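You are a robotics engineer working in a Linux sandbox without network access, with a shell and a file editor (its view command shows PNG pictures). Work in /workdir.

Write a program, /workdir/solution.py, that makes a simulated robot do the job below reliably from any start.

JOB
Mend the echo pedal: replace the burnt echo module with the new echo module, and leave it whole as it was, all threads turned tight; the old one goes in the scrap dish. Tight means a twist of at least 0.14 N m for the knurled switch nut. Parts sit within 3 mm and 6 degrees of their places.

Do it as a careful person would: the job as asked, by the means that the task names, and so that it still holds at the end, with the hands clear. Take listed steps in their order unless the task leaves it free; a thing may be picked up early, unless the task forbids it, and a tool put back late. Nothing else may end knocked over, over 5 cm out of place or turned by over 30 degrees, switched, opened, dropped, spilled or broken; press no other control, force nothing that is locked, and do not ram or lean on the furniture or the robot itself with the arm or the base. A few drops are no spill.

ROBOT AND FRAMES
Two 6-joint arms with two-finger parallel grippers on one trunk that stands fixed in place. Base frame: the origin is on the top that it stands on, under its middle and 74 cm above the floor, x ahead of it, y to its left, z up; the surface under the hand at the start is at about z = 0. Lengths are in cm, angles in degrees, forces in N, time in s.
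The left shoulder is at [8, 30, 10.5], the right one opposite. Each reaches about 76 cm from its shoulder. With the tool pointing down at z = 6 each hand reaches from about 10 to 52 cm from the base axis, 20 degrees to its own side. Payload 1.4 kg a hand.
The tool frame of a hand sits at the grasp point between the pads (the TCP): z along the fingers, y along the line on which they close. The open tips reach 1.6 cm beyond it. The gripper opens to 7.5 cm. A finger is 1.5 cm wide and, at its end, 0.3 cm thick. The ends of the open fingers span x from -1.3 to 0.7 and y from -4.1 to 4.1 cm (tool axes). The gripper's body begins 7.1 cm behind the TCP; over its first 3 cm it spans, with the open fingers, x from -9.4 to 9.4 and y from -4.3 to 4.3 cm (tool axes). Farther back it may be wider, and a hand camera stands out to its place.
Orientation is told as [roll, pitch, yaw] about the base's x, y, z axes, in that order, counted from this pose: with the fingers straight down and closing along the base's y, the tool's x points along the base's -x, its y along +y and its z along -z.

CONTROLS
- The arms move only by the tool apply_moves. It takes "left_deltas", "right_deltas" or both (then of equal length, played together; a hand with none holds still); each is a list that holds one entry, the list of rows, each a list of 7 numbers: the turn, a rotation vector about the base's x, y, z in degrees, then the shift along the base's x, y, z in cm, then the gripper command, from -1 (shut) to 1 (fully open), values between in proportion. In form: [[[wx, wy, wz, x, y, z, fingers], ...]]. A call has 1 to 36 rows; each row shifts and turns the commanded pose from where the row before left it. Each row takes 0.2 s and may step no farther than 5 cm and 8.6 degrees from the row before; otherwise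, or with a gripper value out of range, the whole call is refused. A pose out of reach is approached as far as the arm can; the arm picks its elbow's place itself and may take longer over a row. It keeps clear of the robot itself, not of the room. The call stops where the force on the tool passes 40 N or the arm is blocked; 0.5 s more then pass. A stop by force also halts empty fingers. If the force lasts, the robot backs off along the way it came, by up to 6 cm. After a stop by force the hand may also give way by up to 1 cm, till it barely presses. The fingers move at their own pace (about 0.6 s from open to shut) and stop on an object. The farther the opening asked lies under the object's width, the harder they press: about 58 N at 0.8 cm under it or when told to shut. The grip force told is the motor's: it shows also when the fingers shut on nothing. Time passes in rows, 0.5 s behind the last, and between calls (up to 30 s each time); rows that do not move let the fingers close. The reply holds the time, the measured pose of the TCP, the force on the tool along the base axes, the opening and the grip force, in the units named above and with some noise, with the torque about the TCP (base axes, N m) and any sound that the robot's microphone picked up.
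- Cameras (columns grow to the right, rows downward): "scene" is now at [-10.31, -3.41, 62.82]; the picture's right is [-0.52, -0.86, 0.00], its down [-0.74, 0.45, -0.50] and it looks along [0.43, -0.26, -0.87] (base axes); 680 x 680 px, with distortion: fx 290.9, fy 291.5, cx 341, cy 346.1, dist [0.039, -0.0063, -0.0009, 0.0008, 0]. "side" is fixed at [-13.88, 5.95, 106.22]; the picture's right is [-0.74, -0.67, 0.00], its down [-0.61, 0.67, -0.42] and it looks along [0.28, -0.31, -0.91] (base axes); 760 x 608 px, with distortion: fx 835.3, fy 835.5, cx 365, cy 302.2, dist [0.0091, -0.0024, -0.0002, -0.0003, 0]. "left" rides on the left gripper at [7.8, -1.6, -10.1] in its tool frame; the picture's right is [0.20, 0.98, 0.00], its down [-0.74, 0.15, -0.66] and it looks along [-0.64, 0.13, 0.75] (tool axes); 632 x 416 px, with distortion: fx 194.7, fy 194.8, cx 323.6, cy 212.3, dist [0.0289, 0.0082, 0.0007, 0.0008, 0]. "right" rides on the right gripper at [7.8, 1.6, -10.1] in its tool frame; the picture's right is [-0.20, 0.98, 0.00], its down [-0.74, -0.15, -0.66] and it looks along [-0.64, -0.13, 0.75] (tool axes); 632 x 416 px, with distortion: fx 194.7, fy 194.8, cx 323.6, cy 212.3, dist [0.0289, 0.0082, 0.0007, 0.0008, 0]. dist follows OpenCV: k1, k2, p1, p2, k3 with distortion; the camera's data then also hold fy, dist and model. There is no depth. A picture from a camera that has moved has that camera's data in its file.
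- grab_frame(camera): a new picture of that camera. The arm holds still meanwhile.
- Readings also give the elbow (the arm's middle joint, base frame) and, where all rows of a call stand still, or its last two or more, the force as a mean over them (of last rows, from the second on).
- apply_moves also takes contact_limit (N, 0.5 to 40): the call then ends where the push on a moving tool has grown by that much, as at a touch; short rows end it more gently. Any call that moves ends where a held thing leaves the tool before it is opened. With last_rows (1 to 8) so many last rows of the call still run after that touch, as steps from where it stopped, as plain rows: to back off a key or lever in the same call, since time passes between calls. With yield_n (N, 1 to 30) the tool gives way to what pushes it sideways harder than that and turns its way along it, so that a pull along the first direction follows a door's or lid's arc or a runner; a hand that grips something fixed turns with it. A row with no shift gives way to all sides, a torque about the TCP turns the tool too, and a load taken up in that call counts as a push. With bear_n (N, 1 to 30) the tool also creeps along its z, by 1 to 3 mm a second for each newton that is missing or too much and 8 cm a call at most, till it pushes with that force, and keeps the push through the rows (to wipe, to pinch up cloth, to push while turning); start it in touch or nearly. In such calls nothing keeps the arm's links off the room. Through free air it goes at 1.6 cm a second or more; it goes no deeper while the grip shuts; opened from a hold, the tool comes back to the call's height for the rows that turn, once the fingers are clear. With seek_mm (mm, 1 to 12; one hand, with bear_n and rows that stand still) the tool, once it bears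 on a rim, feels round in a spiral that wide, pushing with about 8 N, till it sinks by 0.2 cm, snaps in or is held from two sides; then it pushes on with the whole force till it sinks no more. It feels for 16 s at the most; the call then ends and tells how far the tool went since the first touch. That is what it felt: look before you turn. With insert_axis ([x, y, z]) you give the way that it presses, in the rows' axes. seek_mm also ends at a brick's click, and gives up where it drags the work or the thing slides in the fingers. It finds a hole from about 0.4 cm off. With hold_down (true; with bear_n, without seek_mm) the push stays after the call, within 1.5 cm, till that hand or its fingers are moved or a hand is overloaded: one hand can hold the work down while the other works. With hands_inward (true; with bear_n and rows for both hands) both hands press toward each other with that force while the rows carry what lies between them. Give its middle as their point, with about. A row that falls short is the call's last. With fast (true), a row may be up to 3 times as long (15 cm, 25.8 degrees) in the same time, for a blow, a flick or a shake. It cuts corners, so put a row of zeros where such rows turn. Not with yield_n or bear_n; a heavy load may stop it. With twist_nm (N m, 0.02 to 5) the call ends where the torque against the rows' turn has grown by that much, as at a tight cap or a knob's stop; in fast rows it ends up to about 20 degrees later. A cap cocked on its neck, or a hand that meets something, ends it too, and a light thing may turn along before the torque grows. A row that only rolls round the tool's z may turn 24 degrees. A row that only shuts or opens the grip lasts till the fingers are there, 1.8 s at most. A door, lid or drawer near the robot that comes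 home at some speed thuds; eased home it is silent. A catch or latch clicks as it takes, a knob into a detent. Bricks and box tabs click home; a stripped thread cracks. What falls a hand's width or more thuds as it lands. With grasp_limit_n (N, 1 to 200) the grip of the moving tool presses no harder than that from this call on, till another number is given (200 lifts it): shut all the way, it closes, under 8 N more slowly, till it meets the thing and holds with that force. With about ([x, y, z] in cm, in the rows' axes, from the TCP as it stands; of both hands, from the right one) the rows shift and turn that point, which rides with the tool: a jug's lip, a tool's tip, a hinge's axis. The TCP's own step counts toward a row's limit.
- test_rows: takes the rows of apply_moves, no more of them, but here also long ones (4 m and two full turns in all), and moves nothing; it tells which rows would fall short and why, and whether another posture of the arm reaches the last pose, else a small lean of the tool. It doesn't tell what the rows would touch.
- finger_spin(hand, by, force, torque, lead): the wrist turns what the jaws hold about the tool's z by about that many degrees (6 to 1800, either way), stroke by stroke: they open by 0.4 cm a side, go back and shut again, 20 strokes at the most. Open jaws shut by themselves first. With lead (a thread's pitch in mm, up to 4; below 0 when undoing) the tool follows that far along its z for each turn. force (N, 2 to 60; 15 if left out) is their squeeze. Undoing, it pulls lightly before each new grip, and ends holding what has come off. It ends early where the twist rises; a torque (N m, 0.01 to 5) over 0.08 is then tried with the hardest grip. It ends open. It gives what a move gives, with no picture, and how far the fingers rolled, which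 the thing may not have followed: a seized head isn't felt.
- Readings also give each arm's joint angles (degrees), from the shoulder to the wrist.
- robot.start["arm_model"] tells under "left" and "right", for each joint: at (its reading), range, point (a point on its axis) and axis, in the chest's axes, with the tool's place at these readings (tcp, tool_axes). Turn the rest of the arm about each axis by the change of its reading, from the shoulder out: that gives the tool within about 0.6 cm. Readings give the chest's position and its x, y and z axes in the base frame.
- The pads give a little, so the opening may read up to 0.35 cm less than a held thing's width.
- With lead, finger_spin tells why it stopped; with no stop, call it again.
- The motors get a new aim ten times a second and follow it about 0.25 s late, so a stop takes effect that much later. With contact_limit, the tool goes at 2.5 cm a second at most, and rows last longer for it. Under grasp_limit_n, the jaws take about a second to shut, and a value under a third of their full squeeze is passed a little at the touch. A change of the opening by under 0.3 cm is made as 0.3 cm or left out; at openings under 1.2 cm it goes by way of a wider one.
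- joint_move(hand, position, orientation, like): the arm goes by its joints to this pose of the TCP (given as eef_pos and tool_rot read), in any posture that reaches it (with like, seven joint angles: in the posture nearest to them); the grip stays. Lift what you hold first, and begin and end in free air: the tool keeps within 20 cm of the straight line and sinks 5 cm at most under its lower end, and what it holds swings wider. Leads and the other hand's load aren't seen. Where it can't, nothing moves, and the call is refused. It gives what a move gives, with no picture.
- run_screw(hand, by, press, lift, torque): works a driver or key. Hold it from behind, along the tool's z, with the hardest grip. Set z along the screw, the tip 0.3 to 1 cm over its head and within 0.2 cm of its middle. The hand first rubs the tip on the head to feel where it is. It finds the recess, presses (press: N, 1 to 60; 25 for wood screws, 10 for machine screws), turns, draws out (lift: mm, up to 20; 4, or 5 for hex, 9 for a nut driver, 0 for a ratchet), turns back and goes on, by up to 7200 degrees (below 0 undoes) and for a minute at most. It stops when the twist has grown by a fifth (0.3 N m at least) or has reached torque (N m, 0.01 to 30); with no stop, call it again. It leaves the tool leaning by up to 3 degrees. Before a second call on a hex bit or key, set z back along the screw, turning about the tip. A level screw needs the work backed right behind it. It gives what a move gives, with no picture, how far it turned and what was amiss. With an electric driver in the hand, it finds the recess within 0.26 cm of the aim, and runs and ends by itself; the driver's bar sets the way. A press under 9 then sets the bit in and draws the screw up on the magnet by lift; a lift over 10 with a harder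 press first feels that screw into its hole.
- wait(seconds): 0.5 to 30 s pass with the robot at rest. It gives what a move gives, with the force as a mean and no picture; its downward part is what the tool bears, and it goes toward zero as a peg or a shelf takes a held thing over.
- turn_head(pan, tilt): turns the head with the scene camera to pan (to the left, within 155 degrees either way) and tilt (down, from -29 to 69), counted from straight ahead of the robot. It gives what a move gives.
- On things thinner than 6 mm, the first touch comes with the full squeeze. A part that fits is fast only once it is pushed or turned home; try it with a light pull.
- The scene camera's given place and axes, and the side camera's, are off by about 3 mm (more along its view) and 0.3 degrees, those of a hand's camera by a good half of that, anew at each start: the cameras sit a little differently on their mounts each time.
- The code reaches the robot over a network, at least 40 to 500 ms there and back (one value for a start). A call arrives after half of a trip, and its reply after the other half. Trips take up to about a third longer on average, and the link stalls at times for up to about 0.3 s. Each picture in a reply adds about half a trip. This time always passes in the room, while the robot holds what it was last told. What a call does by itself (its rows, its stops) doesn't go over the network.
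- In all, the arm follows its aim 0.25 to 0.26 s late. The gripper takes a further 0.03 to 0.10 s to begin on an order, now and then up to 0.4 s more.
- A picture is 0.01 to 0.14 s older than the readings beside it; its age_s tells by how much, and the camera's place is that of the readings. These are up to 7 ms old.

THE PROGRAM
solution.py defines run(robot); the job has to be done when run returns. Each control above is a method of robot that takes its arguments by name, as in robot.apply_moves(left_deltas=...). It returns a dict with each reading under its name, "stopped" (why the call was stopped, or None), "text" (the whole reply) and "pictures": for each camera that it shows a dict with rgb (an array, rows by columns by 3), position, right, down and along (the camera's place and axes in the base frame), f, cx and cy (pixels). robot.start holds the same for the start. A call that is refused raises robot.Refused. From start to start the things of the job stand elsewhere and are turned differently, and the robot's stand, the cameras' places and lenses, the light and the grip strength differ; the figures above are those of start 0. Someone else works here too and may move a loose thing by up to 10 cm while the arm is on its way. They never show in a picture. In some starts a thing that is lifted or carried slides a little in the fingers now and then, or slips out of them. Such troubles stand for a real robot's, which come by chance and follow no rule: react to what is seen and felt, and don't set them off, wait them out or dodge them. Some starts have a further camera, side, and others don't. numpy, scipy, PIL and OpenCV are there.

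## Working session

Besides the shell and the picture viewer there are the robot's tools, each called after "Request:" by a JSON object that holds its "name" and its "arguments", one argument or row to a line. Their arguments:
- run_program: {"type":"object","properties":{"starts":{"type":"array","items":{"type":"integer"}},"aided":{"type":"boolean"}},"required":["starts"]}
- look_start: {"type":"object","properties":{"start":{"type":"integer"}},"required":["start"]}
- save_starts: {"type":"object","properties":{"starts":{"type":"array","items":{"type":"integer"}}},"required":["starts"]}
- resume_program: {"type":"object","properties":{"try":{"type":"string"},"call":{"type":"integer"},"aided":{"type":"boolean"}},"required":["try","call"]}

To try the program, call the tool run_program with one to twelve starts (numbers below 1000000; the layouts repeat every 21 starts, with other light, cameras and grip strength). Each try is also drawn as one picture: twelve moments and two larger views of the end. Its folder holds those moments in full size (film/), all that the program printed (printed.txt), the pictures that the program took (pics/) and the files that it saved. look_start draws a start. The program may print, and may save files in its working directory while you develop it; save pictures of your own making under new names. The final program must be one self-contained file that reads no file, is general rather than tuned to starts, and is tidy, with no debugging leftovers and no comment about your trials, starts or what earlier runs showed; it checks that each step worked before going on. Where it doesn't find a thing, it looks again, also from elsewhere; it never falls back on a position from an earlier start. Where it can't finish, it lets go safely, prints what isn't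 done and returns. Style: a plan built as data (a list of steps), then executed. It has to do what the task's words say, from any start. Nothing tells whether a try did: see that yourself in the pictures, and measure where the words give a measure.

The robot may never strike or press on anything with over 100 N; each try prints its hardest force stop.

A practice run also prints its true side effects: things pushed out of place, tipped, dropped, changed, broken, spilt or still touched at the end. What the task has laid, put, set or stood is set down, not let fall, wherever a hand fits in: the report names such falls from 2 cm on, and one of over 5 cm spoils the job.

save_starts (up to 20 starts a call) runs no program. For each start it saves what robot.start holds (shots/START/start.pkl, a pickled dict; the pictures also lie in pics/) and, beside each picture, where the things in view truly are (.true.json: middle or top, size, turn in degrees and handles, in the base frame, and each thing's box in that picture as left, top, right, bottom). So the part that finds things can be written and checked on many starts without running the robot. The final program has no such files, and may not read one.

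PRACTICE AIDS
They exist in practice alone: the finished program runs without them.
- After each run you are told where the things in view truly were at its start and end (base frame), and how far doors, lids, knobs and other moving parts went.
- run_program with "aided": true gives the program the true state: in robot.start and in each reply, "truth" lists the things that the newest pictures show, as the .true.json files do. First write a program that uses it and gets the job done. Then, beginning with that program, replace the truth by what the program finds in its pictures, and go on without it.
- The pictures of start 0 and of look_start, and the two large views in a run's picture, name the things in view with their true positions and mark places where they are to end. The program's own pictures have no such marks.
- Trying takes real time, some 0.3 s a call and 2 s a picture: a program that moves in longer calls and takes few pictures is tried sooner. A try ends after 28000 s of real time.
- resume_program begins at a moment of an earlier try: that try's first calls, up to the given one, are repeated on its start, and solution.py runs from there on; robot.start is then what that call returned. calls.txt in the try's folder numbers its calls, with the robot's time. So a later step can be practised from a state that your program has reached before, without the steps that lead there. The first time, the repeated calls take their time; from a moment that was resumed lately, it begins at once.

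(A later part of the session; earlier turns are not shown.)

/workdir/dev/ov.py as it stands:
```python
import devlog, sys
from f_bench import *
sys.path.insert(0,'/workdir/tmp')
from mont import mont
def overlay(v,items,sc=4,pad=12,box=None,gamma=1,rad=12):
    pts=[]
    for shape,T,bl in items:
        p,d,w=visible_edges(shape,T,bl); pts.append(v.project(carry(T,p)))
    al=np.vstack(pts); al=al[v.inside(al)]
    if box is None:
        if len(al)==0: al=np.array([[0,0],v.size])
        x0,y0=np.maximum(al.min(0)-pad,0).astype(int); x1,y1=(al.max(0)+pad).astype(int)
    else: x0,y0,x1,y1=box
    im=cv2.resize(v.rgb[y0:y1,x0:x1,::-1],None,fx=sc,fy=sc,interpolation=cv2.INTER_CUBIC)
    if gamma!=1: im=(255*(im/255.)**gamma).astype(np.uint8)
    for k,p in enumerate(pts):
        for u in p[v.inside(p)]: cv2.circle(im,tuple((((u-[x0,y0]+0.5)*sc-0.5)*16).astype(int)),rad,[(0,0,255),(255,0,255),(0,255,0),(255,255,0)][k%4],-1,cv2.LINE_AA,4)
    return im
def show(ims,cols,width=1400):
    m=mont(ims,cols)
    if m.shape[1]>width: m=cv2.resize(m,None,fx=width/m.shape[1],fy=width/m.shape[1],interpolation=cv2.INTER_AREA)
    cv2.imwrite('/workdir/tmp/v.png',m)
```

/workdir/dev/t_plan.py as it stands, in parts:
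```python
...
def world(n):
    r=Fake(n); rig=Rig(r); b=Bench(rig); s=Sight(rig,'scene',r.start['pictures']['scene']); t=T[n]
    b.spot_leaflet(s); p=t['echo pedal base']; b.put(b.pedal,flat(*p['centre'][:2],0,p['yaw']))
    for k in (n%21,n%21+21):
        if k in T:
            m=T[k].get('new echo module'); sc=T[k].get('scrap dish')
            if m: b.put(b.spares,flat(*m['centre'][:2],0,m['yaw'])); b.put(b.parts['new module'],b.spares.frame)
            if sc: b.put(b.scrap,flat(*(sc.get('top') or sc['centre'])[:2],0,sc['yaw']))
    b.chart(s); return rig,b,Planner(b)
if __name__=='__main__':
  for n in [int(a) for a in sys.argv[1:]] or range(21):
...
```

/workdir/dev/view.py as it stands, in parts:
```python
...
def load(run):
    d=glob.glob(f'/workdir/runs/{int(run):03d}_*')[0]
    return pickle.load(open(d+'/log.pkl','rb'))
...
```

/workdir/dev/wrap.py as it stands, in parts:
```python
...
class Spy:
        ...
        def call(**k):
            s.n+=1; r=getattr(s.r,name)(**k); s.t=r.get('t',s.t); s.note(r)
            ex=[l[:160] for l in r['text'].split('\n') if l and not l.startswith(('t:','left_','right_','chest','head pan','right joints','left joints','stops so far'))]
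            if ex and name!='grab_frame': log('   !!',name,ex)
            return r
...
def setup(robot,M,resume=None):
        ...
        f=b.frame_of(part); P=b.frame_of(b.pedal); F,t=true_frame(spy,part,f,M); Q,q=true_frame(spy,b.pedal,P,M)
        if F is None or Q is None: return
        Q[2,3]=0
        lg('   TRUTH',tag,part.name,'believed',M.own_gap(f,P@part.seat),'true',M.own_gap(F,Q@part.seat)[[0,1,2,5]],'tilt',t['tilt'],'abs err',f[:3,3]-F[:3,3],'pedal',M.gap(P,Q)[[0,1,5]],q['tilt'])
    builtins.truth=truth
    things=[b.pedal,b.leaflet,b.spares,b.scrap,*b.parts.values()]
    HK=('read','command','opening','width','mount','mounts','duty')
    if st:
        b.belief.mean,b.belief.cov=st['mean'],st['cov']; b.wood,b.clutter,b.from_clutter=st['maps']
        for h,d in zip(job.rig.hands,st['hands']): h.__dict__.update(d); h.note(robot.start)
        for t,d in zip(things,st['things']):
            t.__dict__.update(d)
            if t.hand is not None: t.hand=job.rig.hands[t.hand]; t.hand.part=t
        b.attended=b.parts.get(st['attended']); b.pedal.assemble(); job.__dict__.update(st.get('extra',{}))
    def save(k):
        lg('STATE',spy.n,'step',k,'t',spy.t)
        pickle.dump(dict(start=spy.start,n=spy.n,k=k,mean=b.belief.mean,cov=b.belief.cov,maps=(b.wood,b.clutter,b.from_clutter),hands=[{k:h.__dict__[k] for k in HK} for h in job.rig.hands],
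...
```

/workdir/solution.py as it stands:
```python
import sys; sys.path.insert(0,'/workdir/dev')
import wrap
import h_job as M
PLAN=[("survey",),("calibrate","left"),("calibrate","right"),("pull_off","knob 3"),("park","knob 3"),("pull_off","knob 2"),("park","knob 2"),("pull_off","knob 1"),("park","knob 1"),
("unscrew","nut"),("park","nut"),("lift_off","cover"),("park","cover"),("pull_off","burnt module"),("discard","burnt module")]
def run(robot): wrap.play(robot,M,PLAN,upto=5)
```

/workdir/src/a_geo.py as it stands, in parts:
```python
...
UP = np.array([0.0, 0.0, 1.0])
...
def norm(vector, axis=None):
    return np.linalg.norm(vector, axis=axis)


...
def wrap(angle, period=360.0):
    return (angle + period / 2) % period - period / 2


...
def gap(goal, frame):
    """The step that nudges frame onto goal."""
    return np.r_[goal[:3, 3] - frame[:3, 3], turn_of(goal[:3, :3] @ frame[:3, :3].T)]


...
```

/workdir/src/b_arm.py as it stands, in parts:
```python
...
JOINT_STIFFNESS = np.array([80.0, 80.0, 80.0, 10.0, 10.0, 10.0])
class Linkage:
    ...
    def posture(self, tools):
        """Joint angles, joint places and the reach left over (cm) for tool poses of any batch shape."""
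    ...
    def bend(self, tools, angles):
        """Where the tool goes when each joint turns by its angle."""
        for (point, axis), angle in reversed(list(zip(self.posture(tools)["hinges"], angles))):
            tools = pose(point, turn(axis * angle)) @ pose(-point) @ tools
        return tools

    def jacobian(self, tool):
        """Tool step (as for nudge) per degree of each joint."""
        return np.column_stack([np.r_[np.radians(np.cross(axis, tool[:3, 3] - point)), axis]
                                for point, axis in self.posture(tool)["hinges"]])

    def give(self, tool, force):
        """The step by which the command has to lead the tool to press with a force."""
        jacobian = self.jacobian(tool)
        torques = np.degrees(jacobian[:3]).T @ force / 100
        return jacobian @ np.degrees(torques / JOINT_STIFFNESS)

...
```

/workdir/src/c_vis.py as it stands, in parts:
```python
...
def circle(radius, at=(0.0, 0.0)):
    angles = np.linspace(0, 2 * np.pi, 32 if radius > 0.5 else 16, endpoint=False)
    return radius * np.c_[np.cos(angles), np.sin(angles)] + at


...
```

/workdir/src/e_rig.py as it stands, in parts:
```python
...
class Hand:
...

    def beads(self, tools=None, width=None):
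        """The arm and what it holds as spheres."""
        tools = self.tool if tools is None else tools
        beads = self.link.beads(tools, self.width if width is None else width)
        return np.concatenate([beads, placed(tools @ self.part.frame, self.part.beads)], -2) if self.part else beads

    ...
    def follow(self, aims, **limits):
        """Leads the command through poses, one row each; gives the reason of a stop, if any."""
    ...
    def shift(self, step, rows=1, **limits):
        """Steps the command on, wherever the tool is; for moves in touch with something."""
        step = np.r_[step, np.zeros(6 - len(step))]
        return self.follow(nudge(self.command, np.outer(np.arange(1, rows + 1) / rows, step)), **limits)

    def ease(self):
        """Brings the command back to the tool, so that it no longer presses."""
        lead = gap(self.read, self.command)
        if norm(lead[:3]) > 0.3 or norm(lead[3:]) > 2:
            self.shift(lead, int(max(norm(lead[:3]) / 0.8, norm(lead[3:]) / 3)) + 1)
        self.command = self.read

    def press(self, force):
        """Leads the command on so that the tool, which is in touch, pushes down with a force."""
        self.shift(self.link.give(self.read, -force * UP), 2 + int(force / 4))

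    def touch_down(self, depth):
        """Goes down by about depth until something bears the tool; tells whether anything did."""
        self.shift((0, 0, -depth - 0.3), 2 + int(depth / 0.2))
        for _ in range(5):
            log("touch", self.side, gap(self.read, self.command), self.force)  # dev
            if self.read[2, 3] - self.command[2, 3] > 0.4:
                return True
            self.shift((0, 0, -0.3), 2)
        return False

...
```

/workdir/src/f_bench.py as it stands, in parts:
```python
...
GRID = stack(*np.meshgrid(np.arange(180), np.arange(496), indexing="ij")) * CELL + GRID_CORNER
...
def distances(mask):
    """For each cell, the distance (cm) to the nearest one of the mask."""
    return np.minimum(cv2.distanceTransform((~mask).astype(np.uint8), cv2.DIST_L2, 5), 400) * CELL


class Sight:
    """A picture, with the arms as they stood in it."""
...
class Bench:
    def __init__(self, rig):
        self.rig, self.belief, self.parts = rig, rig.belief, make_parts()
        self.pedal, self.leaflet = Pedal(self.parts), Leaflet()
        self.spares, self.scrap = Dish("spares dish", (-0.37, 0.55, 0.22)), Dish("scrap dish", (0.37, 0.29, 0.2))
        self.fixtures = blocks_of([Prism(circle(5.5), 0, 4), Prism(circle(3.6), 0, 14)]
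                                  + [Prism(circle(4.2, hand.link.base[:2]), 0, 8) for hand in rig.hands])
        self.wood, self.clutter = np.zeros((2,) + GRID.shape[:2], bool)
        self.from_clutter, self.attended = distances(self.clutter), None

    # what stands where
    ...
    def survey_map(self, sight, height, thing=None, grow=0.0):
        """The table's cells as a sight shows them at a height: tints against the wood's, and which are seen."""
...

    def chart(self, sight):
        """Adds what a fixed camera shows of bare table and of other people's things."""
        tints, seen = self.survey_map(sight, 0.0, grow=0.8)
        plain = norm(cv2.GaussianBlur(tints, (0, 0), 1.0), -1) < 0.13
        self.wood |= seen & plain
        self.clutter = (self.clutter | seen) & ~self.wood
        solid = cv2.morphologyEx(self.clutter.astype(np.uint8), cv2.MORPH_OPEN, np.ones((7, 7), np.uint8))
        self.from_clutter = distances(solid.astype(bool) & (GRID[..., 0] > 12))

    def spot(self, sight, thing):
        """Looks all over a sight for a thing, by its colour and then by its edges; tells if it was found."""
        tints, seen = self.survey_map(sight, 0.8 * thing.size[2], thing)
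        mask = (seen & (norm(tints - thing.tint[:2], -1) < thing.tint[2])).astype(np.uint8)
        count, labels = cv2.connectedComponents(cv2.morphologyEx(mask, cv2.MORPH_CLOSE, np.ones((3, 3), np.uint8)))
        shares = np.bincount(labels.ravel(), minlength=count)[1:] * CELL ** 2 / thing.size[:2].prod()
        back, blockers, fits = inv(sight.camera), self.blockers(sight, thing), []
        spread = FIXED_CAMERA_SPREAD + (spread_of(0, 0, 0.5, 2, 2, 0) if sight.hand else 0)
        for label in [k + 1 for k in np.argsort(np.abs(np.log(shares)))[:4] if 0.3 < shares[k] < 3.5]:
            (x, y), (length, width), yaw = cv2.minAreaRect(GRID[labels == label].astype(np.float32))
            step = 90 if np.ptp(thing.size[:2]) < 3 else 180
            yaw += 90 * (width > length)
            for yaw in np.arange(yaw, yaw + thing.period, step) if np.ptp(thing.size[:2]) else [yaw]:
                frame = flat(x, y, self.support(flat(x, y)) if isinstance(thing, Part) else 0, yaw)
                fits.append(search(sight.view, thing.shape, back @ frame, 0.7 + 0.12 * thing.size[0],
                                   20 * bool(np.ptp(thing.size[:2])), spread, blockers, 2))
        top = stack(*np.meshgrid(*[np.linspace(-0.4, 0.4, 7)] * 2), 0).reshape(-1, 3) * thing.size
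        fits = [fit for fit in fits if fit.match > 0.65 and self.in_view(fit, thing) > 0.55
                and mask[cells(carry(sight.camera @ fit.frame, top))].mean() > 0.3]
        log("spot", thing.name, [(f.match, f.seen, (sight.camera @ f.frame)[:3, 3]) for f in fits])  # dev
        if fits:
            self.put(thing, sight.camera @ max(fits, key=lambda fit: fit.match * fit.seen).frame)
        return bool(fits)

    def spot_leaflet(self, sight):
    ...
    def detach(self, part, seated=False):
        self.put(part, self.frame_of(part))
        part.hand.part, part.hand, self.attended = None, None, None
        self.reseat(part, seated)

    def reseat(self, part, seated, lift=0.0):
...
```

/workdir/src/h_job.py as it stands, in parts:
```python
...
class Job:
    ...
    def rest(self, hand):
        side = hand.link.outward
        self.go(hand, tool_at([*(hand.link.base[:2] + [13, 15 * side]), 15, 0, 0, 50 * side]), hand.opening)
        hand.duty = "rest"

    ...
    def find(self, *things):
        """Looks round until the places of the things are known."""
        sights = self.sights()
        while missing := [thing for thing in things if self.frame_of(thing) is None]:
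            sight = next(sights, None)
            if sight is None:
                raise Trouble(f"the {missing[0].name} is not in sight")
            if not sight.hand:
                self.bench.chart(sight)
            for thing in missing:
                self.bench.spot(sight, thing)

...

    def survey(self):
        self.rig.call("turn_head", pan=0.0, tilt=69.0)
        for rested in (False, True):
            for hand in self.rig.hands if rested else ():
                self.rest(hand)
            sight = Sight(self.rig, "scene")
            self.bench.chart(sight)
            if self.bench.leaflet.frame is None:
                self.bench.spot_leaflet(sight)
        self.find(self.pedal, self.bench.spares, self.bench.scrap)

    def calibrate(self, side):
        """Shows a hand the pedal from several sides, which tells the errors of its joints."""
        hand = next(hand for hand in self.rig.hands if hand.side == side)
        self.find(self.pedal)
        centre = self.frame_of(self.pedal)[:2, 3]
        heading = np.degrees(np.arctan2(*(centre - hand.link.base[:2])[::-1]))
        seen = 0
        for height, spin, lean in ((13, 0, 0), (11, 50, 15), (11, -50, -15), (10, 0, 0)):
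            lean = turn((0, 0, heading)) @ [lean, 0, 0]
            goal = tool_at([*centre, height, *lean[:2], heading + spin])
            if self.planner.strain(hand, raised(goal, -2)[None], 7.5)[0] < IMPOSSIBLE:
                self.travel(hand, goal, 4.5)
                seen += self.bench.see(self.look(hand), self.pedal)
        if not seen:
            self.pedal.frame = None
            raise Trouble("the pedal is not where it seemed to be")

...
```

Request:
{"name": "run_program", "arguments": {
  "starts": [8],
  "aided": true
}}

```text
start 8: the program ran to its end; ended at 52 s after 21 calls; force stops 0; side effects: none; picture: runs/017_start8/film.png
truly, at the start (base frame, cm): echo pedal base middle [24.3, -7.7, 2.7], turned -77.0 degrees; echo pedal cover middle [24.3, -7.6, 2.2], turned -77.0 degrees; new echo module middle [14.2, 10.8, 1.3], turned -95.0 degrees; knurled switch nut middle [25.8, -13.8, 4.1], turned -77.0 degrees; pedal knob middle [22.9, -1.6, 4.6], turned -77.0 degrees; pedal knob middle [23.6, -4.7, 4.6], turned -77.0 degrees; pedal knob middle [24.4, -7.8, 4.6], turned -77.0 degrees; scrap dish top [22.5, -40.2, 0.4], turned -106.0 degrees; patch lead middle [34.7, 33.7, 0.7]; power plug middle [46.7, 31.6, 0.9], turned -90.0 degrees; power plug middle [46.7, 35.6, 0.9], turned -90.0 degrees; power plug middle [46.7, 38.8, 0.9], turned -90.0 degrees; patch lead middle [34.7, 40.9, 0.7]; patch plug middle [24.8, 31.6, 1.1], turned -90.0 degrees; patch lead tray middle [31.2, 40.8, 0.5], turned -90.0 degrees; power plug middle [46.7, 42.8, 0.9], turned -90.0 degrees
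truly, at the end (base frame, cm): echo pedal base middle [24.3, -7.7, 2.7], turned -77.0 degrees; echo pedal cover middle [24.3, -7.6, 2.2], turned -77.0 degrees; new echo module middle [14.2, 10.8, 1.3], turned -95.0 degrees; knurled switch nut middle [25.8, -13.8, 4.1], turned -77.0 degrees; pedal knob middle [22.9, -1.6, 4.6], turned -77.0 degrees; pedal knob middle [23.6, -4.7, 4.6], turned -77.0 degrees; pedal knob middle [24.4, -7.8, 4.6], turned -77.0 degrees; scrap dish top [22.5, -40.2, 0.4], turned -106.0 degrees; patch plug middle [24.8, 46.0, 1.1], turned -90.0 degrees; patch plug middle [24.8, 42.8, 1.1], turned -90.0 degrees; patch plug middle [24.8, 50.0, 1.1], turned -90.0 degrees; patch plug middle [24.8, 38.8, 1.1], turned -90.0 degrees; patch plug middle [24.8, 35.6, 1.1], turned -90.0 degrees; patch lead tray middle [31.2, 40.8, 0.5], turned -90.0 degrees; echo pedal leaflet middle [43.1, -11.3, 13.3], turned -87.0 degrees; patch plug middle [24.8, 31.6, 1.1], turned -90.0 degrees
FAILED 3 pull_off ['knob 3'] Trouble('no way to bring both hands to the pedal')
```

```bash
cd /workdir; cut -c1-200 runs/017_start8/out.txt
```

```text
0 STATE 0 step 0 t 0
0 == survey
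2 leaflet 0.95 249.00 [44.02 -11.18 -0.59]
2 route left [10.71 0.00 0.00 0.00] 0.00
3 route right [12.72 0.00 0.00 0.00] 0.00
6 spot pedal ((0.66 406.70 [24.52 -7.71 -0.20]) (0.93 406.50 [24.54 -7.73 -0.20]))
6 spot spares dish ((0.90 190.90 [15.03 10.76 -0.99]))
6 spot scrap dish ((0.70 123.20 [21.88 -39.53 -0.18]))
6 STATE 6 step 1 t 11.70
6 == calibrate left
6 route left [11.00 0.00 0.00 0.00] 0.00
8 mount left 0.97 [0.12 -0.17 0.03 -0.03 0.01 0.00]
8 measure left pedal 0.88 405 6.07 [1.69 -1.92 0.12 -0.94 -3.73 1.81] [1.66 1.73 1.49 1.90 3.18 3.26]
8 route left [10.78 -4.63 2.46 -0.17] 0.00
10 mount left 0.95 [0.14 -0.17 -0.04 -0.01 0.00 0.02]
10 measure left pedal 0.94 359 4.33 [0.07 0.26 -0.09 0.13 -0.57 0.13] [0.35 0.26 0.21 0.60 0.82 0.56]
10 route left [10.00 0.00 0.00 0.00] 0.05
12 mount left 0.96 [0.11 -0.17 0.00 -0.00 0.01 -0.01]
12 measure left pedal 0.93 350 0.65 [-0.04 -0.11 0.04 -0.25 -0.05 0.15] [0.23 0.20 0.29 0.52 0.62 0.50]
12 STATE 12 step 2 t 28.60
12 == calibrate right
12 route left [9.88 0.00 0.00 0.00] 0.00
13 route right [13.00 0.00 0.00 0.00] 0.00
15 mount right 1.00 [-0.01 -0.02 -0.13 -0.01 0.00 0.01]
15 measure right pedal 0.87 383 3.73 [1.32 0.24 0.42 -1.25 -0.34 -0.07] [1.49 1.66 1.13 2.78 2.38 2.78]
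15 route right [11.00 0.00 0.00 0.00] 0.00
17 mount right 0.97 [-0.01 -0.02 -0.13 -0.02 0.00 0.00]
17 measure right pedal 0.92 369 1.69 [0.14 0.15 -0.06 -0.21 -0.13 -0.35] [0.28 0.28 0.20 0.76 0.68 0.58]
17 route right [11.00 0.00 0.00 0.00] 0.00
19 mount right 0.98 [-0.01 -0.02 -0.13 -0.01 0.00 -0.00]
19 measure right pedal 0.90 398 1.90 [-0.18 -0.13 0.05 0.09 -0.07 0.22] [0.24 0.24 0.08 0.61 0.48 0.57]
19 route right [10.00 0.00 0.00 0.00] 0.00
21 mount right 1.00 [-0.01 -0.02 -0.13 0.00 0.00 0.01]
21 measure right pedal 0.90 342 0.99 [0.07 0.01 0.03 -0.01 0.13 -0.21] [0.20 0.20 0.15 0.51 0.45 0.52]
21 STATE 21 step 3 t 51.70
21 == pull_off knob 3
21 pair left [-7.77 -34.99 2.90 -0.79 15.78 35.22 79.02] 109.32
21 pair right [117.87 -13.96 -4.48 -1.60 36.98 -8.91 -84.95] 107.28
21 Traceback (most recent call last):
  File "/workdir/dev/wrap.py", line 64, in play
    try: getattr(job,action)(*args)
         ~~~~~~~~~~~~~~~~~~~^^^^^^^
  File "/workdir/src/h_job.py", line 183, in pull_off
    hand, grasp, span, hold = self.planner.pull(part)
                              ~~~~~~~~~~~~~~~~~^^^^^^
  File "/workdir/src/g_plan.py", line 113, in pull
    hand, choice, hold = self.pair(cost, (-180, -35), (180, 35))
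                         ~~~~~~~~~^^^^^^^^^^^^^^^^^^^^^^^^^^^^^^
  File "/workdir/src/g_plan.py", line 100, in pair
    raise Trouble("no way to bring both hands to the pedal")
a_geo.Trouble: no way to bring both hands to the pedal
```

```bash
cd /workdir; python - <<'E'
p='src/h_job.py'; s=open(p).read()
s=s.replace('''            if not sight.hand:
                self.bench.chart(sight)
''','')
a=s.index('    def survey(self):'); b=s.index('    def calibrate(')
s=s[:a]+'''    def survey(self):
        bench = self.bench
        self.rig.call("turn_head", pan=0.0, tilt=69.0)
        sights = [Sight(self.rig, "scene")]
        bench.spot_leaflet(sights[0])
        bench.chart(sights)
        for hand in self.rig.hands:
            self.rest(hand)
        sights.append(Sight(self.rig, "scene"))
        if bench.leaflet.frame is None:
            bench.spot_leaflet(sights[1])
        self.find(self.pedal, bench.spares, bench.scrap)
        bench.chart(sights)

'''+s[b:]
open(p,'w').write(s)
p='src/f_bench.py'; s=open(p).read()
a=s.index('    def chart(self, sight):'); b=s.index('    def spot(self')
s=s[:a]+'''    def chart(self, sights):
        """Maps what fixed cameras show of bare table and of other people's things."""
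        self.wood, known = np.zeros((2,) + GRID.shape[:2], bool)
        for sight in sights:
            tints, seen = self.survey_map(sight, 0.0, grow=0.8)
            self.wood |= seen & (norm(cv2.GaussianBlur(tints, (0, 0), 1.0), -1) < 0.13)
            known |= seen
        clutter = cv2.morphologyEx((known & ~self.wood).astype(np.uint8), cv2.MORPH_OPEN, np.ones((7, 7), np.uint8))
        self.from_clutter = distances(clutter.astype(bool) & (GRID[..., 0] > 12))

'''+s[b:]
s=s.replace('''        self.wood, self.clutter = np.zeros((2,) + GRID.shape[:2], bool)
        self.from_clutter, self.attended = distances(self.clutter), None
''','''        self.attended = None
        self.chart([])
''')
open(p,'w').write(s)
p='dev/wrap.py'; s=open(p).read()
s=s.replace("b.wood,b.clutter,b.from_clutter","b.wood,b.from_clutter")
open(p,'w').write(s)
p='dev/t_plan.py'; s=open(p).read()
s=s.replace("b.chart(s)","b.chart([s])")
open(p,'w').write(s)
E
cat > dev/tr.py <<'E'
"""python tr.py RUN glob... : shows traced fits"""
import sys,glob,pickle; sys.path.insert(0,'/workdir/dev')
from ov import *
def crop(d,size=460,dots=True):
    px=d['px']; h,w=d['rgb'].shape[:2]; px=px[(px[:,0]>0)&(px[:,0]<w)&(px[:,1]>0)&(px[:,1]<h)]
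    if len(px)==0: px=np.array([[0,0],[w,h]])
    c=(px.min(0)+px.max(0))/2; r=max(np.ptp(px,axis=0).max()/2+8,36); sc=size/(2*r)
    M=np.array([[sc,0,size/2-sc*c[0]],[0,sc,size/2-sc*c[1]]])
    im=cv2.warpAffine(d['rgb'][...,::-1],M,(size,size),flags=cv2.INTER_CUBIC)
    if dots:
        for u in px@M[:,:2].T+M[:,2]: cv2.circle(im,tuple((u*16).astype(int)),14,(0,0,255),-1,cv2.LINE_AA,4)
    return im
if __name__=='__main__':
    run=glob.glob(f'/workdir/runs/{int(sys.argv[1].split("_")[0]):03d}_*{sys.argv[1].partition("_")[2]}')[0]; ims=[]
    raw='-r' in sys.argv; full='-f' in sys.argv
    for g in [a for a in sys.argv[2:] if a[0]!='-']:
        g=f'{int(g):04d}*' if g.isdigit() else g
        for f in sorted(glob.glob(f'{run}/tr/{g}*')):
            d=pickle.load(open(f,'rb'))
            if full:
                im=d['rgb'][...,::-1].copy()
                for u in d['px']: cv2.circle(im,tuple((u*16).astype(int)),8,(0,0,255),-1,cv2.LINE_AA,4)
            else: im=crop(d,dots=not raw)
            cv2.putText(im,f'{f.split("/")[-1][:-4]} {d["match"]:.2f}',(4,16),0,0.55,(0,255,255),2); ims.append(im)
    show(ims[:12],2 if full else 3 if len(ims)<=9 else 4)
E
sed -i 's/upto=5/upto=9/' solution.py
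```

```text
(no output)
```

Request:
{"name": "run_program", "arguments": {
  "starts": [8],
  "aided": true
}}

```text
start 8: the program ran to its end; ended at 69 s after 31 calls; force stops 1, the hardest at 45 N; side effects: ep cover is still touched; picture: runs/018_start8/film.png
truly, at the start (base frame, cm): echo pedal base middle [24.3, -7.7, 2.7], turned -77.0 degrees; echo pedal cover middle [24.3, -7.6, 2.2], turned -77.0 degrees; new echo module middle [14.2, 10.8, 1.3], turned -95.0 degrees; knurled switch nut middle [25.8, -13.8, 4.1], turned -77.0 degrees; pedal knob middle [22.9, -1.6, 4.6], turned -77.0 degrees; pedal knob middle [23.6, -4.7, 4.6], turned -77.0 degrees; pedal knob middle [24.4, -7.8, 4.6], turned -77.0 degrees; scrap dish top [22.5, -40.2, 0.4], turned -106.0 degrees; patch lead middle [34.7, 33.7, 0.7]; power plug middle [46.7, 31.6, 0.9], turned -90.0 degrees; power plug middle [46.7, 35.6, 0.9], turned -90.0 degrees; power plug middle [46.7, 38.8, 0.9], turned -90.0 degrees; patch lead middle [34.7, 40.9, 0.7]; patch plug middle [24.8, 31.6, 1.1], turned -90.0 degrees; patch lead tray middle [31.2, 40.8, 0.5], turned -90.0 degrees; power plug middle [46.7, 42.8, 0.9], turned -90.0 degrees
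truly, at the end (base frame, cm): echo pedal base middle [24.5, -7.5, 2.7], turned -77.0 degrees; echo pedal cover middle [24.5, -7.5, 2.2], turned -77.0 degrees; new echo module middle [14.2, 10.8, 1.3], turned -95.0 degrees; knurled switch nut middle [25.9, -13.7, 4.1], turned -77.0 degrees; pedal knob middle [23.1, -1.5, 4.6], turned -77.0 degrees; pedal knob middle [23.8, -4.6, 4.6], turned -77.0 degrees; pedal knob middle [24.5, -7.7, 4.6], turned -77.0 degrees; scrap dish top [22.5, -40.2, 0.4], turned -106.0 degrees; patch plug middle [24.8, 46.0, 1.1], turned -90.0 degrees; patch plug middle [24.8, 42.8, 1.1], turned -90.0 degrees; patch plug middle [24.8, 50.0, 1.1], turned -90.0 degrees; patch plug middle [24.8, 38.8, 1.1], turned -90.0 degrees; patch plug middle [24.8, 35.6, 1.1], turned -90.0 degrees; patch lead tray middle [31.2, 40.8, 0.5], turned -90.0 degrees; echo pedal leaflet middle [43.1, -11.3, 13.3], turned -87.0 degrees; patch plug middle [24.8, 31.6, 1.1], turned -90.0 degrees
FAILED 3 pull_off ['knob 3'] Trouble('the right hand was stopped: stopped in row 7 (right hand): the force on the tool passed its limit at 45 N (the readings are from after the stop); the commanded pose is now the measured one')
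```

```bash
cd /workdir; sed -n '/== pull_off/,$p' runs/018_start8/out.txt | grep -v mount | cut -c1-170 | head -90
```

```text
21 == pull_off knob 3
21 pair left [111.89 24.69 2.45 -0.83 31.04 7.50 -135.29] 5.84
21 route right [9.31 0.00 0.00 0.00] 0.00
23 measure right pedal 0.94 284 1.17 [-0.18 0.25 0.17 0.28 0.41 -0.35] [0.36 0.30 0.39 0.58 0.74 0.63]
25 settled right [0.01 -0.03 -0.05 -0.02 -0.07 -0.18]
26 measure right pedal 0.92 293 0.78 [-0.08 -0.01 0.03 -0.02 0.09 -0.08] [0.20 0.14 0.21 0.42 0.51 0.28]
28 settled right [-0.03 -0.04 -0.05 0.08 0.29 0.15]
29 touch right [0.08 0.01 0.26 0.24 -0.16 -0.21] [-2.00 -3.60 1.20]
30 touch right [0.26 0.20 0.56 0.67 -0.71 -0.31] [-0.90 -0.90 2.60]
31    !! apply_moves (stopped in row 7 (right hand): the force on the tool passed its limit at 45 N (the readings are from after the stop); the commanded pose is now the 
31 Traceback (most recent call last):
  File "/workdir/dev/wrap.py", line 64, in play
    try: getattr(job,action)(*args)
         ~~~~~~~~~~~~~~~~~~~^^^^^^^
  File "/workdir/src/h_job.py", line 186, in pull_off
    self.hold_down(holder, hold, 24)
    ~~~~~~~~~~~~~~^^^^^^^^^^^^^^^^^^
  File "/workdir/src/h_job.py", line 118, in hold_down
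    hand.press(force - 2)
    ~~~~~~~~~~^^^^^^^^^^^
  File "/workdir/src/e_rig.py", line 154, in press
    self.shift(self.link.give(self.read, -force * UP), 2 + int(force / 4))
    ~~~~~~~~~~^^^^^^^^^^^^^^^^^^^^^^^^^^^^^^^^^^^^^^^^^^^^^^^^^^^^^^^^^^^^
  File "/workdir/src/e_rig.py", line 143, in shift
    return self.follow(nudge(self.command, np.outer(np.arange(1, rows + 1) / rows, step)), **limits)
           ~~~~~~~~~~~^^^^^^^^^^^^^^^^^^^^^^^^^^^^^^^^^^^^^^^^^^^^^^^^^^^^^^^^^^^^^^^^^^^^^^^^^^^^^^
  File "/workdir/src/e_rig.py", line 115, in follow
    raise Trouble(f"the {self.side} hand was stopped: {reply['stopped'] or 'out of reach'}")
a_geo.Trouble: the right hand was stopped: stopped in row 7 (right hand): the force on the tool passed its limit at 45 N (the readings are from after the stop); the comma
```

```bash
cd /workdir; python - <<'E'
p='src/b_arm.py'; s=open(p).read()
a=s.index('    def give(self'); b=s.index('    def beads(self')
s=s[:a]+'''    def lead_for(self, tool, force):
        """Where the command has to lie for the soft joints to press the tool on with a force."""
        torques = np.degrees(self.jacobian(tool)[:3]).T @ force / 100
        return self.bend(tool, np.degrees(torques / JOINT_STIFFNESS))

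'''+s[b:]
open(p,'w').write(s)
p='src/e_rig.py'; s=open(p).read()
a=s.index('    def press(self'); b=s.index('    def touch_down(self')
s=s[:a]+'''    def press(self, force):
        """Leads the command on so that the tool, which is in touch, pushes down with a force."""
        start = self.read
        for f in np.linspace(0, force, 5)[1:]:  # dev
            self.follow([self.link.lead_for(start, -g * UP) for g in (f - force / 8, f, f, f)])  # dev
            log("press", f, self.force, self.moment, gap(self.read, start), gap(self.command, start))  # dev

'''+s[b:]
open(p,'w').write(s)
p='src/h_job.py'; s=open(p).read()
s=s.replace("hand.press(force - 2)","hand.press(force)")
open(p,'w').write(s)
E
sed -i "s#wrap.play(robot,M,PLAN,upto=9)#wrap.play(robot,M,PLAN,'/workdir/runs/018_start8/state21.pkl',upto=9)#" solution.py
```

```text
(no output)
```

Request:
{"name": "resume_program", "arguments": {
  "try": "018_start8",
  "call": 21,
  "aided": true
}}

```text
start 8: the program ran to its end; ended at 269 s after 131 calls; force stops 0; side effects: none; picture: runs/019_start8/film.png
truly, at the start (base frame, cm): echo pedal base middle [24.3, -7.7, 2.7], turned -77.0 degrees; echo pedal cover middle [24.3, -7.6, 2.2], turned -77.0 degrees; new echo module middle [14.2, 10.8, 1.3], turned -95.0 degrees; knurled switch nut middle [25.8, -13.8, 4.1], turned -77.0 degrees; pedal knob middle [22.9, -1.6, 4.6], turned -77.0 degrees; pedal knob middle [23.6, -4.7, 4.6], turned -77.0 degrees; pedal knob middle [24.4, -7.8, 4.6], turned -77.0 degrees; scrap dish top [22.5, -40.2, 0.4], turned -106.0 degrees; patch lead middle [34.7, 33.7, 0.7]; power plug middle [46.7, 31.6, 0.9], turned -90.0 degrees; power plug middle [46.7, 35.6, 0.9], turned -90.0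 degrees; power plug middle [46.7, 38.8, 0.9], turned -90.0 degrees; patch lead middle [34.7, 40.9, 0.7]; patch plug middle [24.8, 31.6, 1.1], turned -90.0 degrees; patch lead tray middle [31.2, 40.8, 0.5], turned -90.0 degrees; power plug middle [46.7, 42.8, 0.9], turned -90.0 degrees
truly, at the end (base frame, cm): echo pedal base middle [24.2, -7.7, 2.7], turned -76.0 degrees; echo pedal cover middle [24.2, -7.7, 2.2], turned -76.0 degrees; new echo module middle [14.2, 10.8, 1.3], turned -95.0 degrees; knurled switch nut middle [25.8, -13.8, 4.1], turned -76.0 degrees; pedal knob middle [26.8, 5.8, 0.8], turned -54.0 degrees; pedal knob middle [15.5, -6.6, 0.8], turned -59.0 degrees; pedal knob middle [15.5, -13.1, 0.8], turned -78.0 degrees; scrap dish top [22.5, -40.2, 0.4], turned -106.0 degrees; spares dish middle [14.6, 10.7, 0.7], turned -95.0 degrees; scrap dish middle [22.5, -40.2, 0.7], turned -106.0 degrees; echo pedal leaflet middle [43.1, -11.3, 13.3], turned -87.0 degrees; patch plug middle [24.8, 31.6, 1.1], turned -90.0 degrees; patch lead middle [34.7, 33.7, 0.7]; patch plug middle [24.8, 35.6, 1.1], turned -90.0 degrees; blue tour t-shirt middle [34.1, -68.7, 4.6], its own corners (two of the hem, then the upper outer ends) [[38.4, -58.8, 0.2], [36.5, -62.0, 0.2], [30.2, -59.0, 3.1], [31.5, -59.1, 0.4]], the middle of its top edge [32.0, -74.5, 7.9], 12% lying open; power plug middle [46.7, 31.6, 0.9], turned -90.0 degrees
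done 268.8
```

```bash
cd /workdir; sed -n '/== pull_off/,$p' runs/019_start8/out.txt | grep -v mount | cut -c1-170 | head -110
```

```text
21 == pull_off knob 3
21 pair right [19.53 15.08 -3.63 -1.22 30.45 -21.00 -48.93] 6.87
21 route right [10.21 0.00 0.00 0.00] 0.01
22 route left [9.20 0.00 0.00 0.00] 0.00
24 measure left pedal 0.93 328 0.61 [0.22 -0.16 0.25 -0.17 -0.59 -0.13] [0.44 0.49 0.42 0.53 0.85 0.77]
27 settled left [-0.06 0.01 0.07 -0.06 0.11 0.08]
28 measure left pedal 0.91 332 4.34 [-0.03 0.13 0.03 -0.11 -0.12 0.21] [0.22 0.08 0.20 0.40 0.53 0.30]
32 settled left [0.04 -0.12 0.17 -0.15 -0.04 -0.04]
33 touch left [0.06 -0.19 0.57 -0.50 -0.05 -0.02] [-0.50 -0.60 3.40]
34 press 6.00 [0.14 -1.41 5.18] [0.08 -0.11 -0.02] [-0.21 -0.03 -0.11 -0.03 0.72 -0.27] [-0.94 1.09 -2.17 3.43 3.90 -0.45]
35 press 12.00 [-0.18 0.36 9.46] [-0.07 -0.12 -0.01] [-0.29 -0.04 -0.29 -0.10 1.35 -0.24] [-1.94 2.36 -4.20 6.90 7.85 -0.61]
36 press 18.00 [0.47 1.12 15.18] [-0.10 -0.09 -0.01] [-0.49 -0.03 -0.44 0.16 1.78 -0.32] [-2.99 3.78 -6.05 10.40 11.83 -0.48]
37 press 24.00 [0.70 0.07 20.23] [-0.09 -0.10 0.00] [-0.61 0.05 -0.67 0.28 2.17 -0.30] [-4.09 5.34 -7.72 13.92 15.82 -0.05]
37 holding left [0.70 0.07 20.23] [-0.57 -0.01 -0.59 -0.14 2.17 -0.14]
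37 route right [9.26 -1.26 -5.34 -0.17] 0.00
39 measure right pedal 0.88 298 2.97 [-0.28 -0.13 -0.20 -0.55 -0.14 0.10] [0.31 0.38 0.27 0.76 0.47 0.74]
42 settled right [-0.04 -0.08 -0.06 -0.03 0.18 -0.00]
43 measure right pedal 0.91 290 0.36 [-0.00 0.00 -0.02 -0.08 -0.16 0.02] [0.10 0.21 0.15 0.56 0.33 0.29]
45 settled right [0.01 0.00 -0.01 0.03 -0.25 0.18]
46 measure right pedal 0.92 267 3.63 [0.05 0.06 -0.02 -0.04 0.09 -0.18] [0.08 0.20 0.13 0.51 0.28 0.24]
49 settled right [0.03 -0.01 -0.03 -0.03 -0.05 -0.11]
50 shut knob 3 1.54 1.70
51    !! apply_moves (heard: pop)
51 pull [0.05 -0.16 -0.31 -0.22 -0.03 0.03] 2.18 0.00 [-0.70 1.00 -1.40] 1.54 heard: pop
51 STATE 51 step 4 t 100.90
51 == park knob 3
53 place knob 3 [15.53 -12.56 -55.98] 1.48
53 route left [7.62 -4.02 -0.12 -0.05] 0.00
54 route right [8.01 0.00 0.00 0.00] 0.00
56 measure right knob 3 0.95 21 0.04 [-0.01 -0.01 -0.01 0.03 0.00 -0.00] [0.10 0.06 0.07 0.67 1.03 1.06]
58 settled right [0.02 0.00 0.09 -0.17 0.10 0.17]
59 touch right [0.03 0.08 0.30 -0.03 -0.14 -0.03] [0.90 0.20 3.90]
60 touch right [0.04 0.08 0.60 -0.03 -0.14 -0.13] [0.10 -1.00 7.70]
60 set down knob 3 [0.02 0.09 -0.08 0.15 -0.24 -0.30]
64 measure right knob 3 0.86 55 0.41 [0.08 0.02 -0.13 -0.21 -0.11 -0.75] [0.54 0.63 0.24 0.76 0.47 8.03]
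64 STATE 64 step 5 t 126.70
64 == pull_off knob 2
64 pair left [-98.88 14.40 0.98 0.99 -4.69 30.75 107.19] 4.96
64 route right [5.43 0.00 0.00 0.00] 0.00
66 measure right pedal 0.87 356 0.63 [0.17 -0.03 -0.09 0.03 -0.24 -0.05] [0.23 0.35 0.26 0.78 0.44 0.56]
68 settled right [0.06 -0.06 -0.02 -0.13 -0.12 -0.25]
69 measure right pedal 0.85 346 0.19 [0.01 -0.00 -0.02 0.07 0.08 -0.01] [0.08 0.23 0.14 0.55 0.30 0.27]
73 settled right [0.05 -0.02 0.14 -0.05 -0.17 -0.04]
74 touch right [0.06 0.03 0.48 0.24 -0.21 -0.09] [0.60 1.10 2.60]
75 press 6.00 [-0.31 1.37 5.07] [0.00 -0.01 -0.04] [0.06 -0.09 -0.09 -0.21 -0.24 -0.12] [0.28 -0.75 -1.31 -2.77 -1.08 0.57]
76 press 12.00 [-0.94 0.51 10.29] [0.10 0.04 0.03] [0.08 -0.11 -0.16 -0.46 -0.39 -0.04] [0.54 -1.54 -2.57 -5.56 -2.13 1.20]
77 press 18.00 [-0.80 1.08 14.66] [0.01 0.05 0.00] [0.11 -0.15 -0.21 -0.55 -0.44 -0.04] [0.77 -2.37 -3.77 -8.35 -3.14 1.89]
78 press 24.00 [-0.44 1.92 21.53] [0.00 0.03 0.00] [0.12 -0.17 -0.29 -0.64 -0.49 -0.15] [0.98 -3.23 -4.92 -11.15 -4.12 2.64]
78 holding right [-0.44 1.92 21.53] [0.14 -0.11 -0.25 -0.32 -0.55 -0.22]
78 route left [9.26 0.00 0.00 0.00] 0.00
80 measure left pedal 0.93 234 0.84 [0.11 -0.01 -0.10 -0.08 -0.07 -0.26] [0.37 0.47 0.36 0.49 0.75 0.83]
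82 settled left [0.08 0.02 -0.00 -0.22 0.04 -0.29]
83 measure left pedal 0.91 227 0.04 [-0.02 0.01 -0.03 -0.02 0.06 0.02] [0.21 0.09 0.22 0.42 0.53 0.37]
87 settled left [-0.01 0.02 0.06 -0.16 -0.08 0.32]
88 measure left pedal 0.91 209 1.09 [-0.04 0.09 -0.01 -0.01 0.03 0.15] [0.20 0.09 0.19 0.37 0.51 0.33]
92 settled left [-0.01 -0.01 0.08 -0.02 -0.12 -0.11]
93 shut knob 2 1.56 1.70
94 pull [-0.22 -0.24 -2.34 0.17 1.93 -0.82] 0.13 0.00 [1.90 3.40 -12.90] 1.56 heard: pop
95    !! apply_moves (heard: pop)
95 pull [-0.10 0.12 -0.47 0.17 1.03 -0.34] 3.20 0.01 [0.70 0.10 -1.20] 1.56 heard: popheard: pop
95 STATE 95 step 6 t 174.20
95 == park knob 2
97 place knob 2 [15.20 -6.21 -157.69] 1.40
97 route right [7.52 -0.73 -7.84 0.27] 0.00
98 route left [4.90 0.00 0.00 0.00] 0.00
100 measure left knob 2 0.76 22 0.67 [-0.02 -0.08 0.01 0.26 -0.04 -0.01] [0.05 0.11 0.13 1.09 0.61 1.08]
103 settled left [0.06 -0.01 0.08 -0.04 0.04 0.21]
104 touch left [0.12 -0.08 0.45 -0.57 0.09 0.11] [-0.50 -4.20 2.20]
104 set down knob 2 [0.06 -0.08 0.05 -0.52 0.04 -0.10]
108 measure left knob 2 0.74 55 0.29 [-0.16 0.04 -0.14 0.08 0.22 0.26] [0.59 0.63 0.27 0.58 0.71 8.04]
108 STATE 108 step 7 t 195.80
108 == pull_off knob 1
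108 pair left [108.04 8.70 -1.79 -0.60 21.47 29.53 66.16] 4.83
108 route left [5.24 0.00 0.00 0.00] 0.00
109 route right [9.23 0.00 0.00 0.00] 0.00
111 measure right pedal 0.86 316 1.30 [-0.15 -0.09 0.11 0.04 0.19 0.64] [0.30 0.38 0.33 0.75 0.50 0.71]
114 settled right [-0.06 0.02 0.07 0.17 0.07 0.17]
115 measure right pedal 0.82 276 0.55 [0.04 0.06 0.02 0.08 0.02 -0.05] [0.11 0.23 0.21 0.53 0.32 0.31]
117 settled right [0.06 0.00 -0.01 -0.02 -0.14 -0.01]
118 touch right [0.19 0.18 0.32 0.43 -0.39 0.06] [-0.90 -0.60 2.70]
119 touch right [0.32 0.36 0.60 1.10 -0.61 0.14] [-0.50 -0.80 3.30]
120 press 6.00 [-1.68 -0.71 6.21] [0.00 -0.08 -0.01] [-0.02 -0.07 -0.10 -0.51 -0.01 -0.06] [-1.12 -1.67 -2.01 -5.24 2.77 -0.50]
121 press 12.00 [0.40 1.18 10.99] [0.03 0.00 -0.05] [-0.03 -0.17 -0.21 -0.70 0.03 -0.08] [-2.39 -3.46 -3.80 -10.55 5.53 -0.73]
122 press 18.00 [0.42 1.92 16.12] [0.07 -0.09 -0.06] [-0.16 -0.33 -0.54 -1.29 0.65 -0.06] [-3.78 -5.36 -5.35 -15.90 8.29 -0.69]
123 press 24.00 [-0.69 1.67 19.92] [0.17 -0.13 -0.09] [-0.34 -0.51 -0.88 -1.90 1.17 -0.04] [-5.27 -7.35 -6.63 -21.28 11.05 -0.37]
123 holding right [-0.69 1.67 19.92] [-0.07 -0.14 -0.87 -0.79 0.67 0.11]
123 route left [9.25 0.00 0.00 0.00] 0.00
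125 measure left pedal 0.87 169 6.91 [0.21 -0.32 -0.14 -0.44 0.16 0.93] [0.34 0.49 0.37 0.52 0.74 0.84]
127 settled left [0.02 -0.01 -0.02 -0.13 -0.03 -0.06]
128 measure left pedal 0.88 165 0.59 [0.04 -0.01 0.02 -0.06 0.12 0.18] [0.21 0.14 0.21 0.45 0.54 0.40]
132 settled left [0.06 -0.01 0.09 -0.15 -0.13 0.12]
133 measure left pedal 0.86 160 0.12 [-0.01 0.00 -0.01 -0.05 0.02 0.10] [0.19 0.10 0.17 0.42 0.49 0.30]
137 settled left [0.08 -0.06 0.11 -0.20 -0.15 0.02]
138 shut knob 1 1.54 1.70
139    !! apply_moves (heard: pop)
139 pull [0.10 -0.09 -0.14 0.47 -0.53 -0.12] 2.32 0.00 [0.00 0.50 -0.80] 1.54 heard: popheard: popheard: pop
139 STATE 139 step 8 t 246.50
139 == park knob 1
141 place knob 1 [26.40 6.86 54.24] 1.54
141 route right [7.68 0.00 0.00 0.00] 0.08
142 route left [6.88 0.00 0.00 0.00] 0.00
144 measure left knob 1 0.93 20 0.20 [0.01 -0.05 -0.01 0.02 -0.01 0.00] [0.06 0.12 0.08 1.07 0.66 1.07]
146 settled left [0.06 0.01 -0.07 0.13 -0.37 0.01]
147 touch left [0.06 -0.05 0.19 -0.06 -0.08 0.02] [0.00 -0.40 4.10]
148 touch left [0.06 -0.05 0.47 -0.06 -0.08 0.02] [0.50 -0.30 6.30]
148 set down knob 1 [-0.01 -0.06 -0.06 -0.18 0.29 0.01]
152 measure left knob 1 0.90 55 0.02 [0.03 0.04 0.03 0.03 -0.08 -0.16] [0.61 0.58 0.25 0.53 0.76 8.04]
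152 STATE 152 step 9 t 268.80
```

```bash
cd /workdir; python - <<'E'
p='src/e_rig.py'; s=open(p).read()
a=s.index('        start = self.read\n        for f in'); b=s.index('    def touch_down(self')
s=s[:a]+'''        self.follow([self.link.lead_for(self.read, -f * UP) for f in [*np.arange(3, force, 2.5), force, force, force]])

'''+s[b:]
s=s.replace('''        lead = gap(self.read, self.command)
        if norm(lead[:3]) > 0.3 or norm(lead[3:]) > 2:
            self.shift(lead, int(max(norm(lead[:3]) / 0.8, norm(lead[3:]) / 3)) + 1)
        self.command = self.read
''','''        for _ in range(3):
            lead = gap(self.read, self.command)
            if norm(lead[:3]) > 0.3 or norm(lead[3:]) > 2:
                angles = self.link.posture(self.command)["q"] - self.link.posture(self.read)["q"]
                shares = np.linspace(1, 0, int(max(norm(lead[:3]) / 1.0, norm(lead[3:]) / 3)) + 2)[1:]
                self.follow([self.link.bend(self.read, share * angles) for share in shares])
        self.command = self.read
''')
open(p,'w').write(s)
E
sed -i "s#wrap.play(robot,M,PLAN.*#wrap.play(robot,M,PLAN,'/workdir/runs/019_start8/state152.pkl')#" solution.py; cd dev; python tr.py 19 56 64 100 108 144 152 39 88 133
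```

```text
(no output)
```

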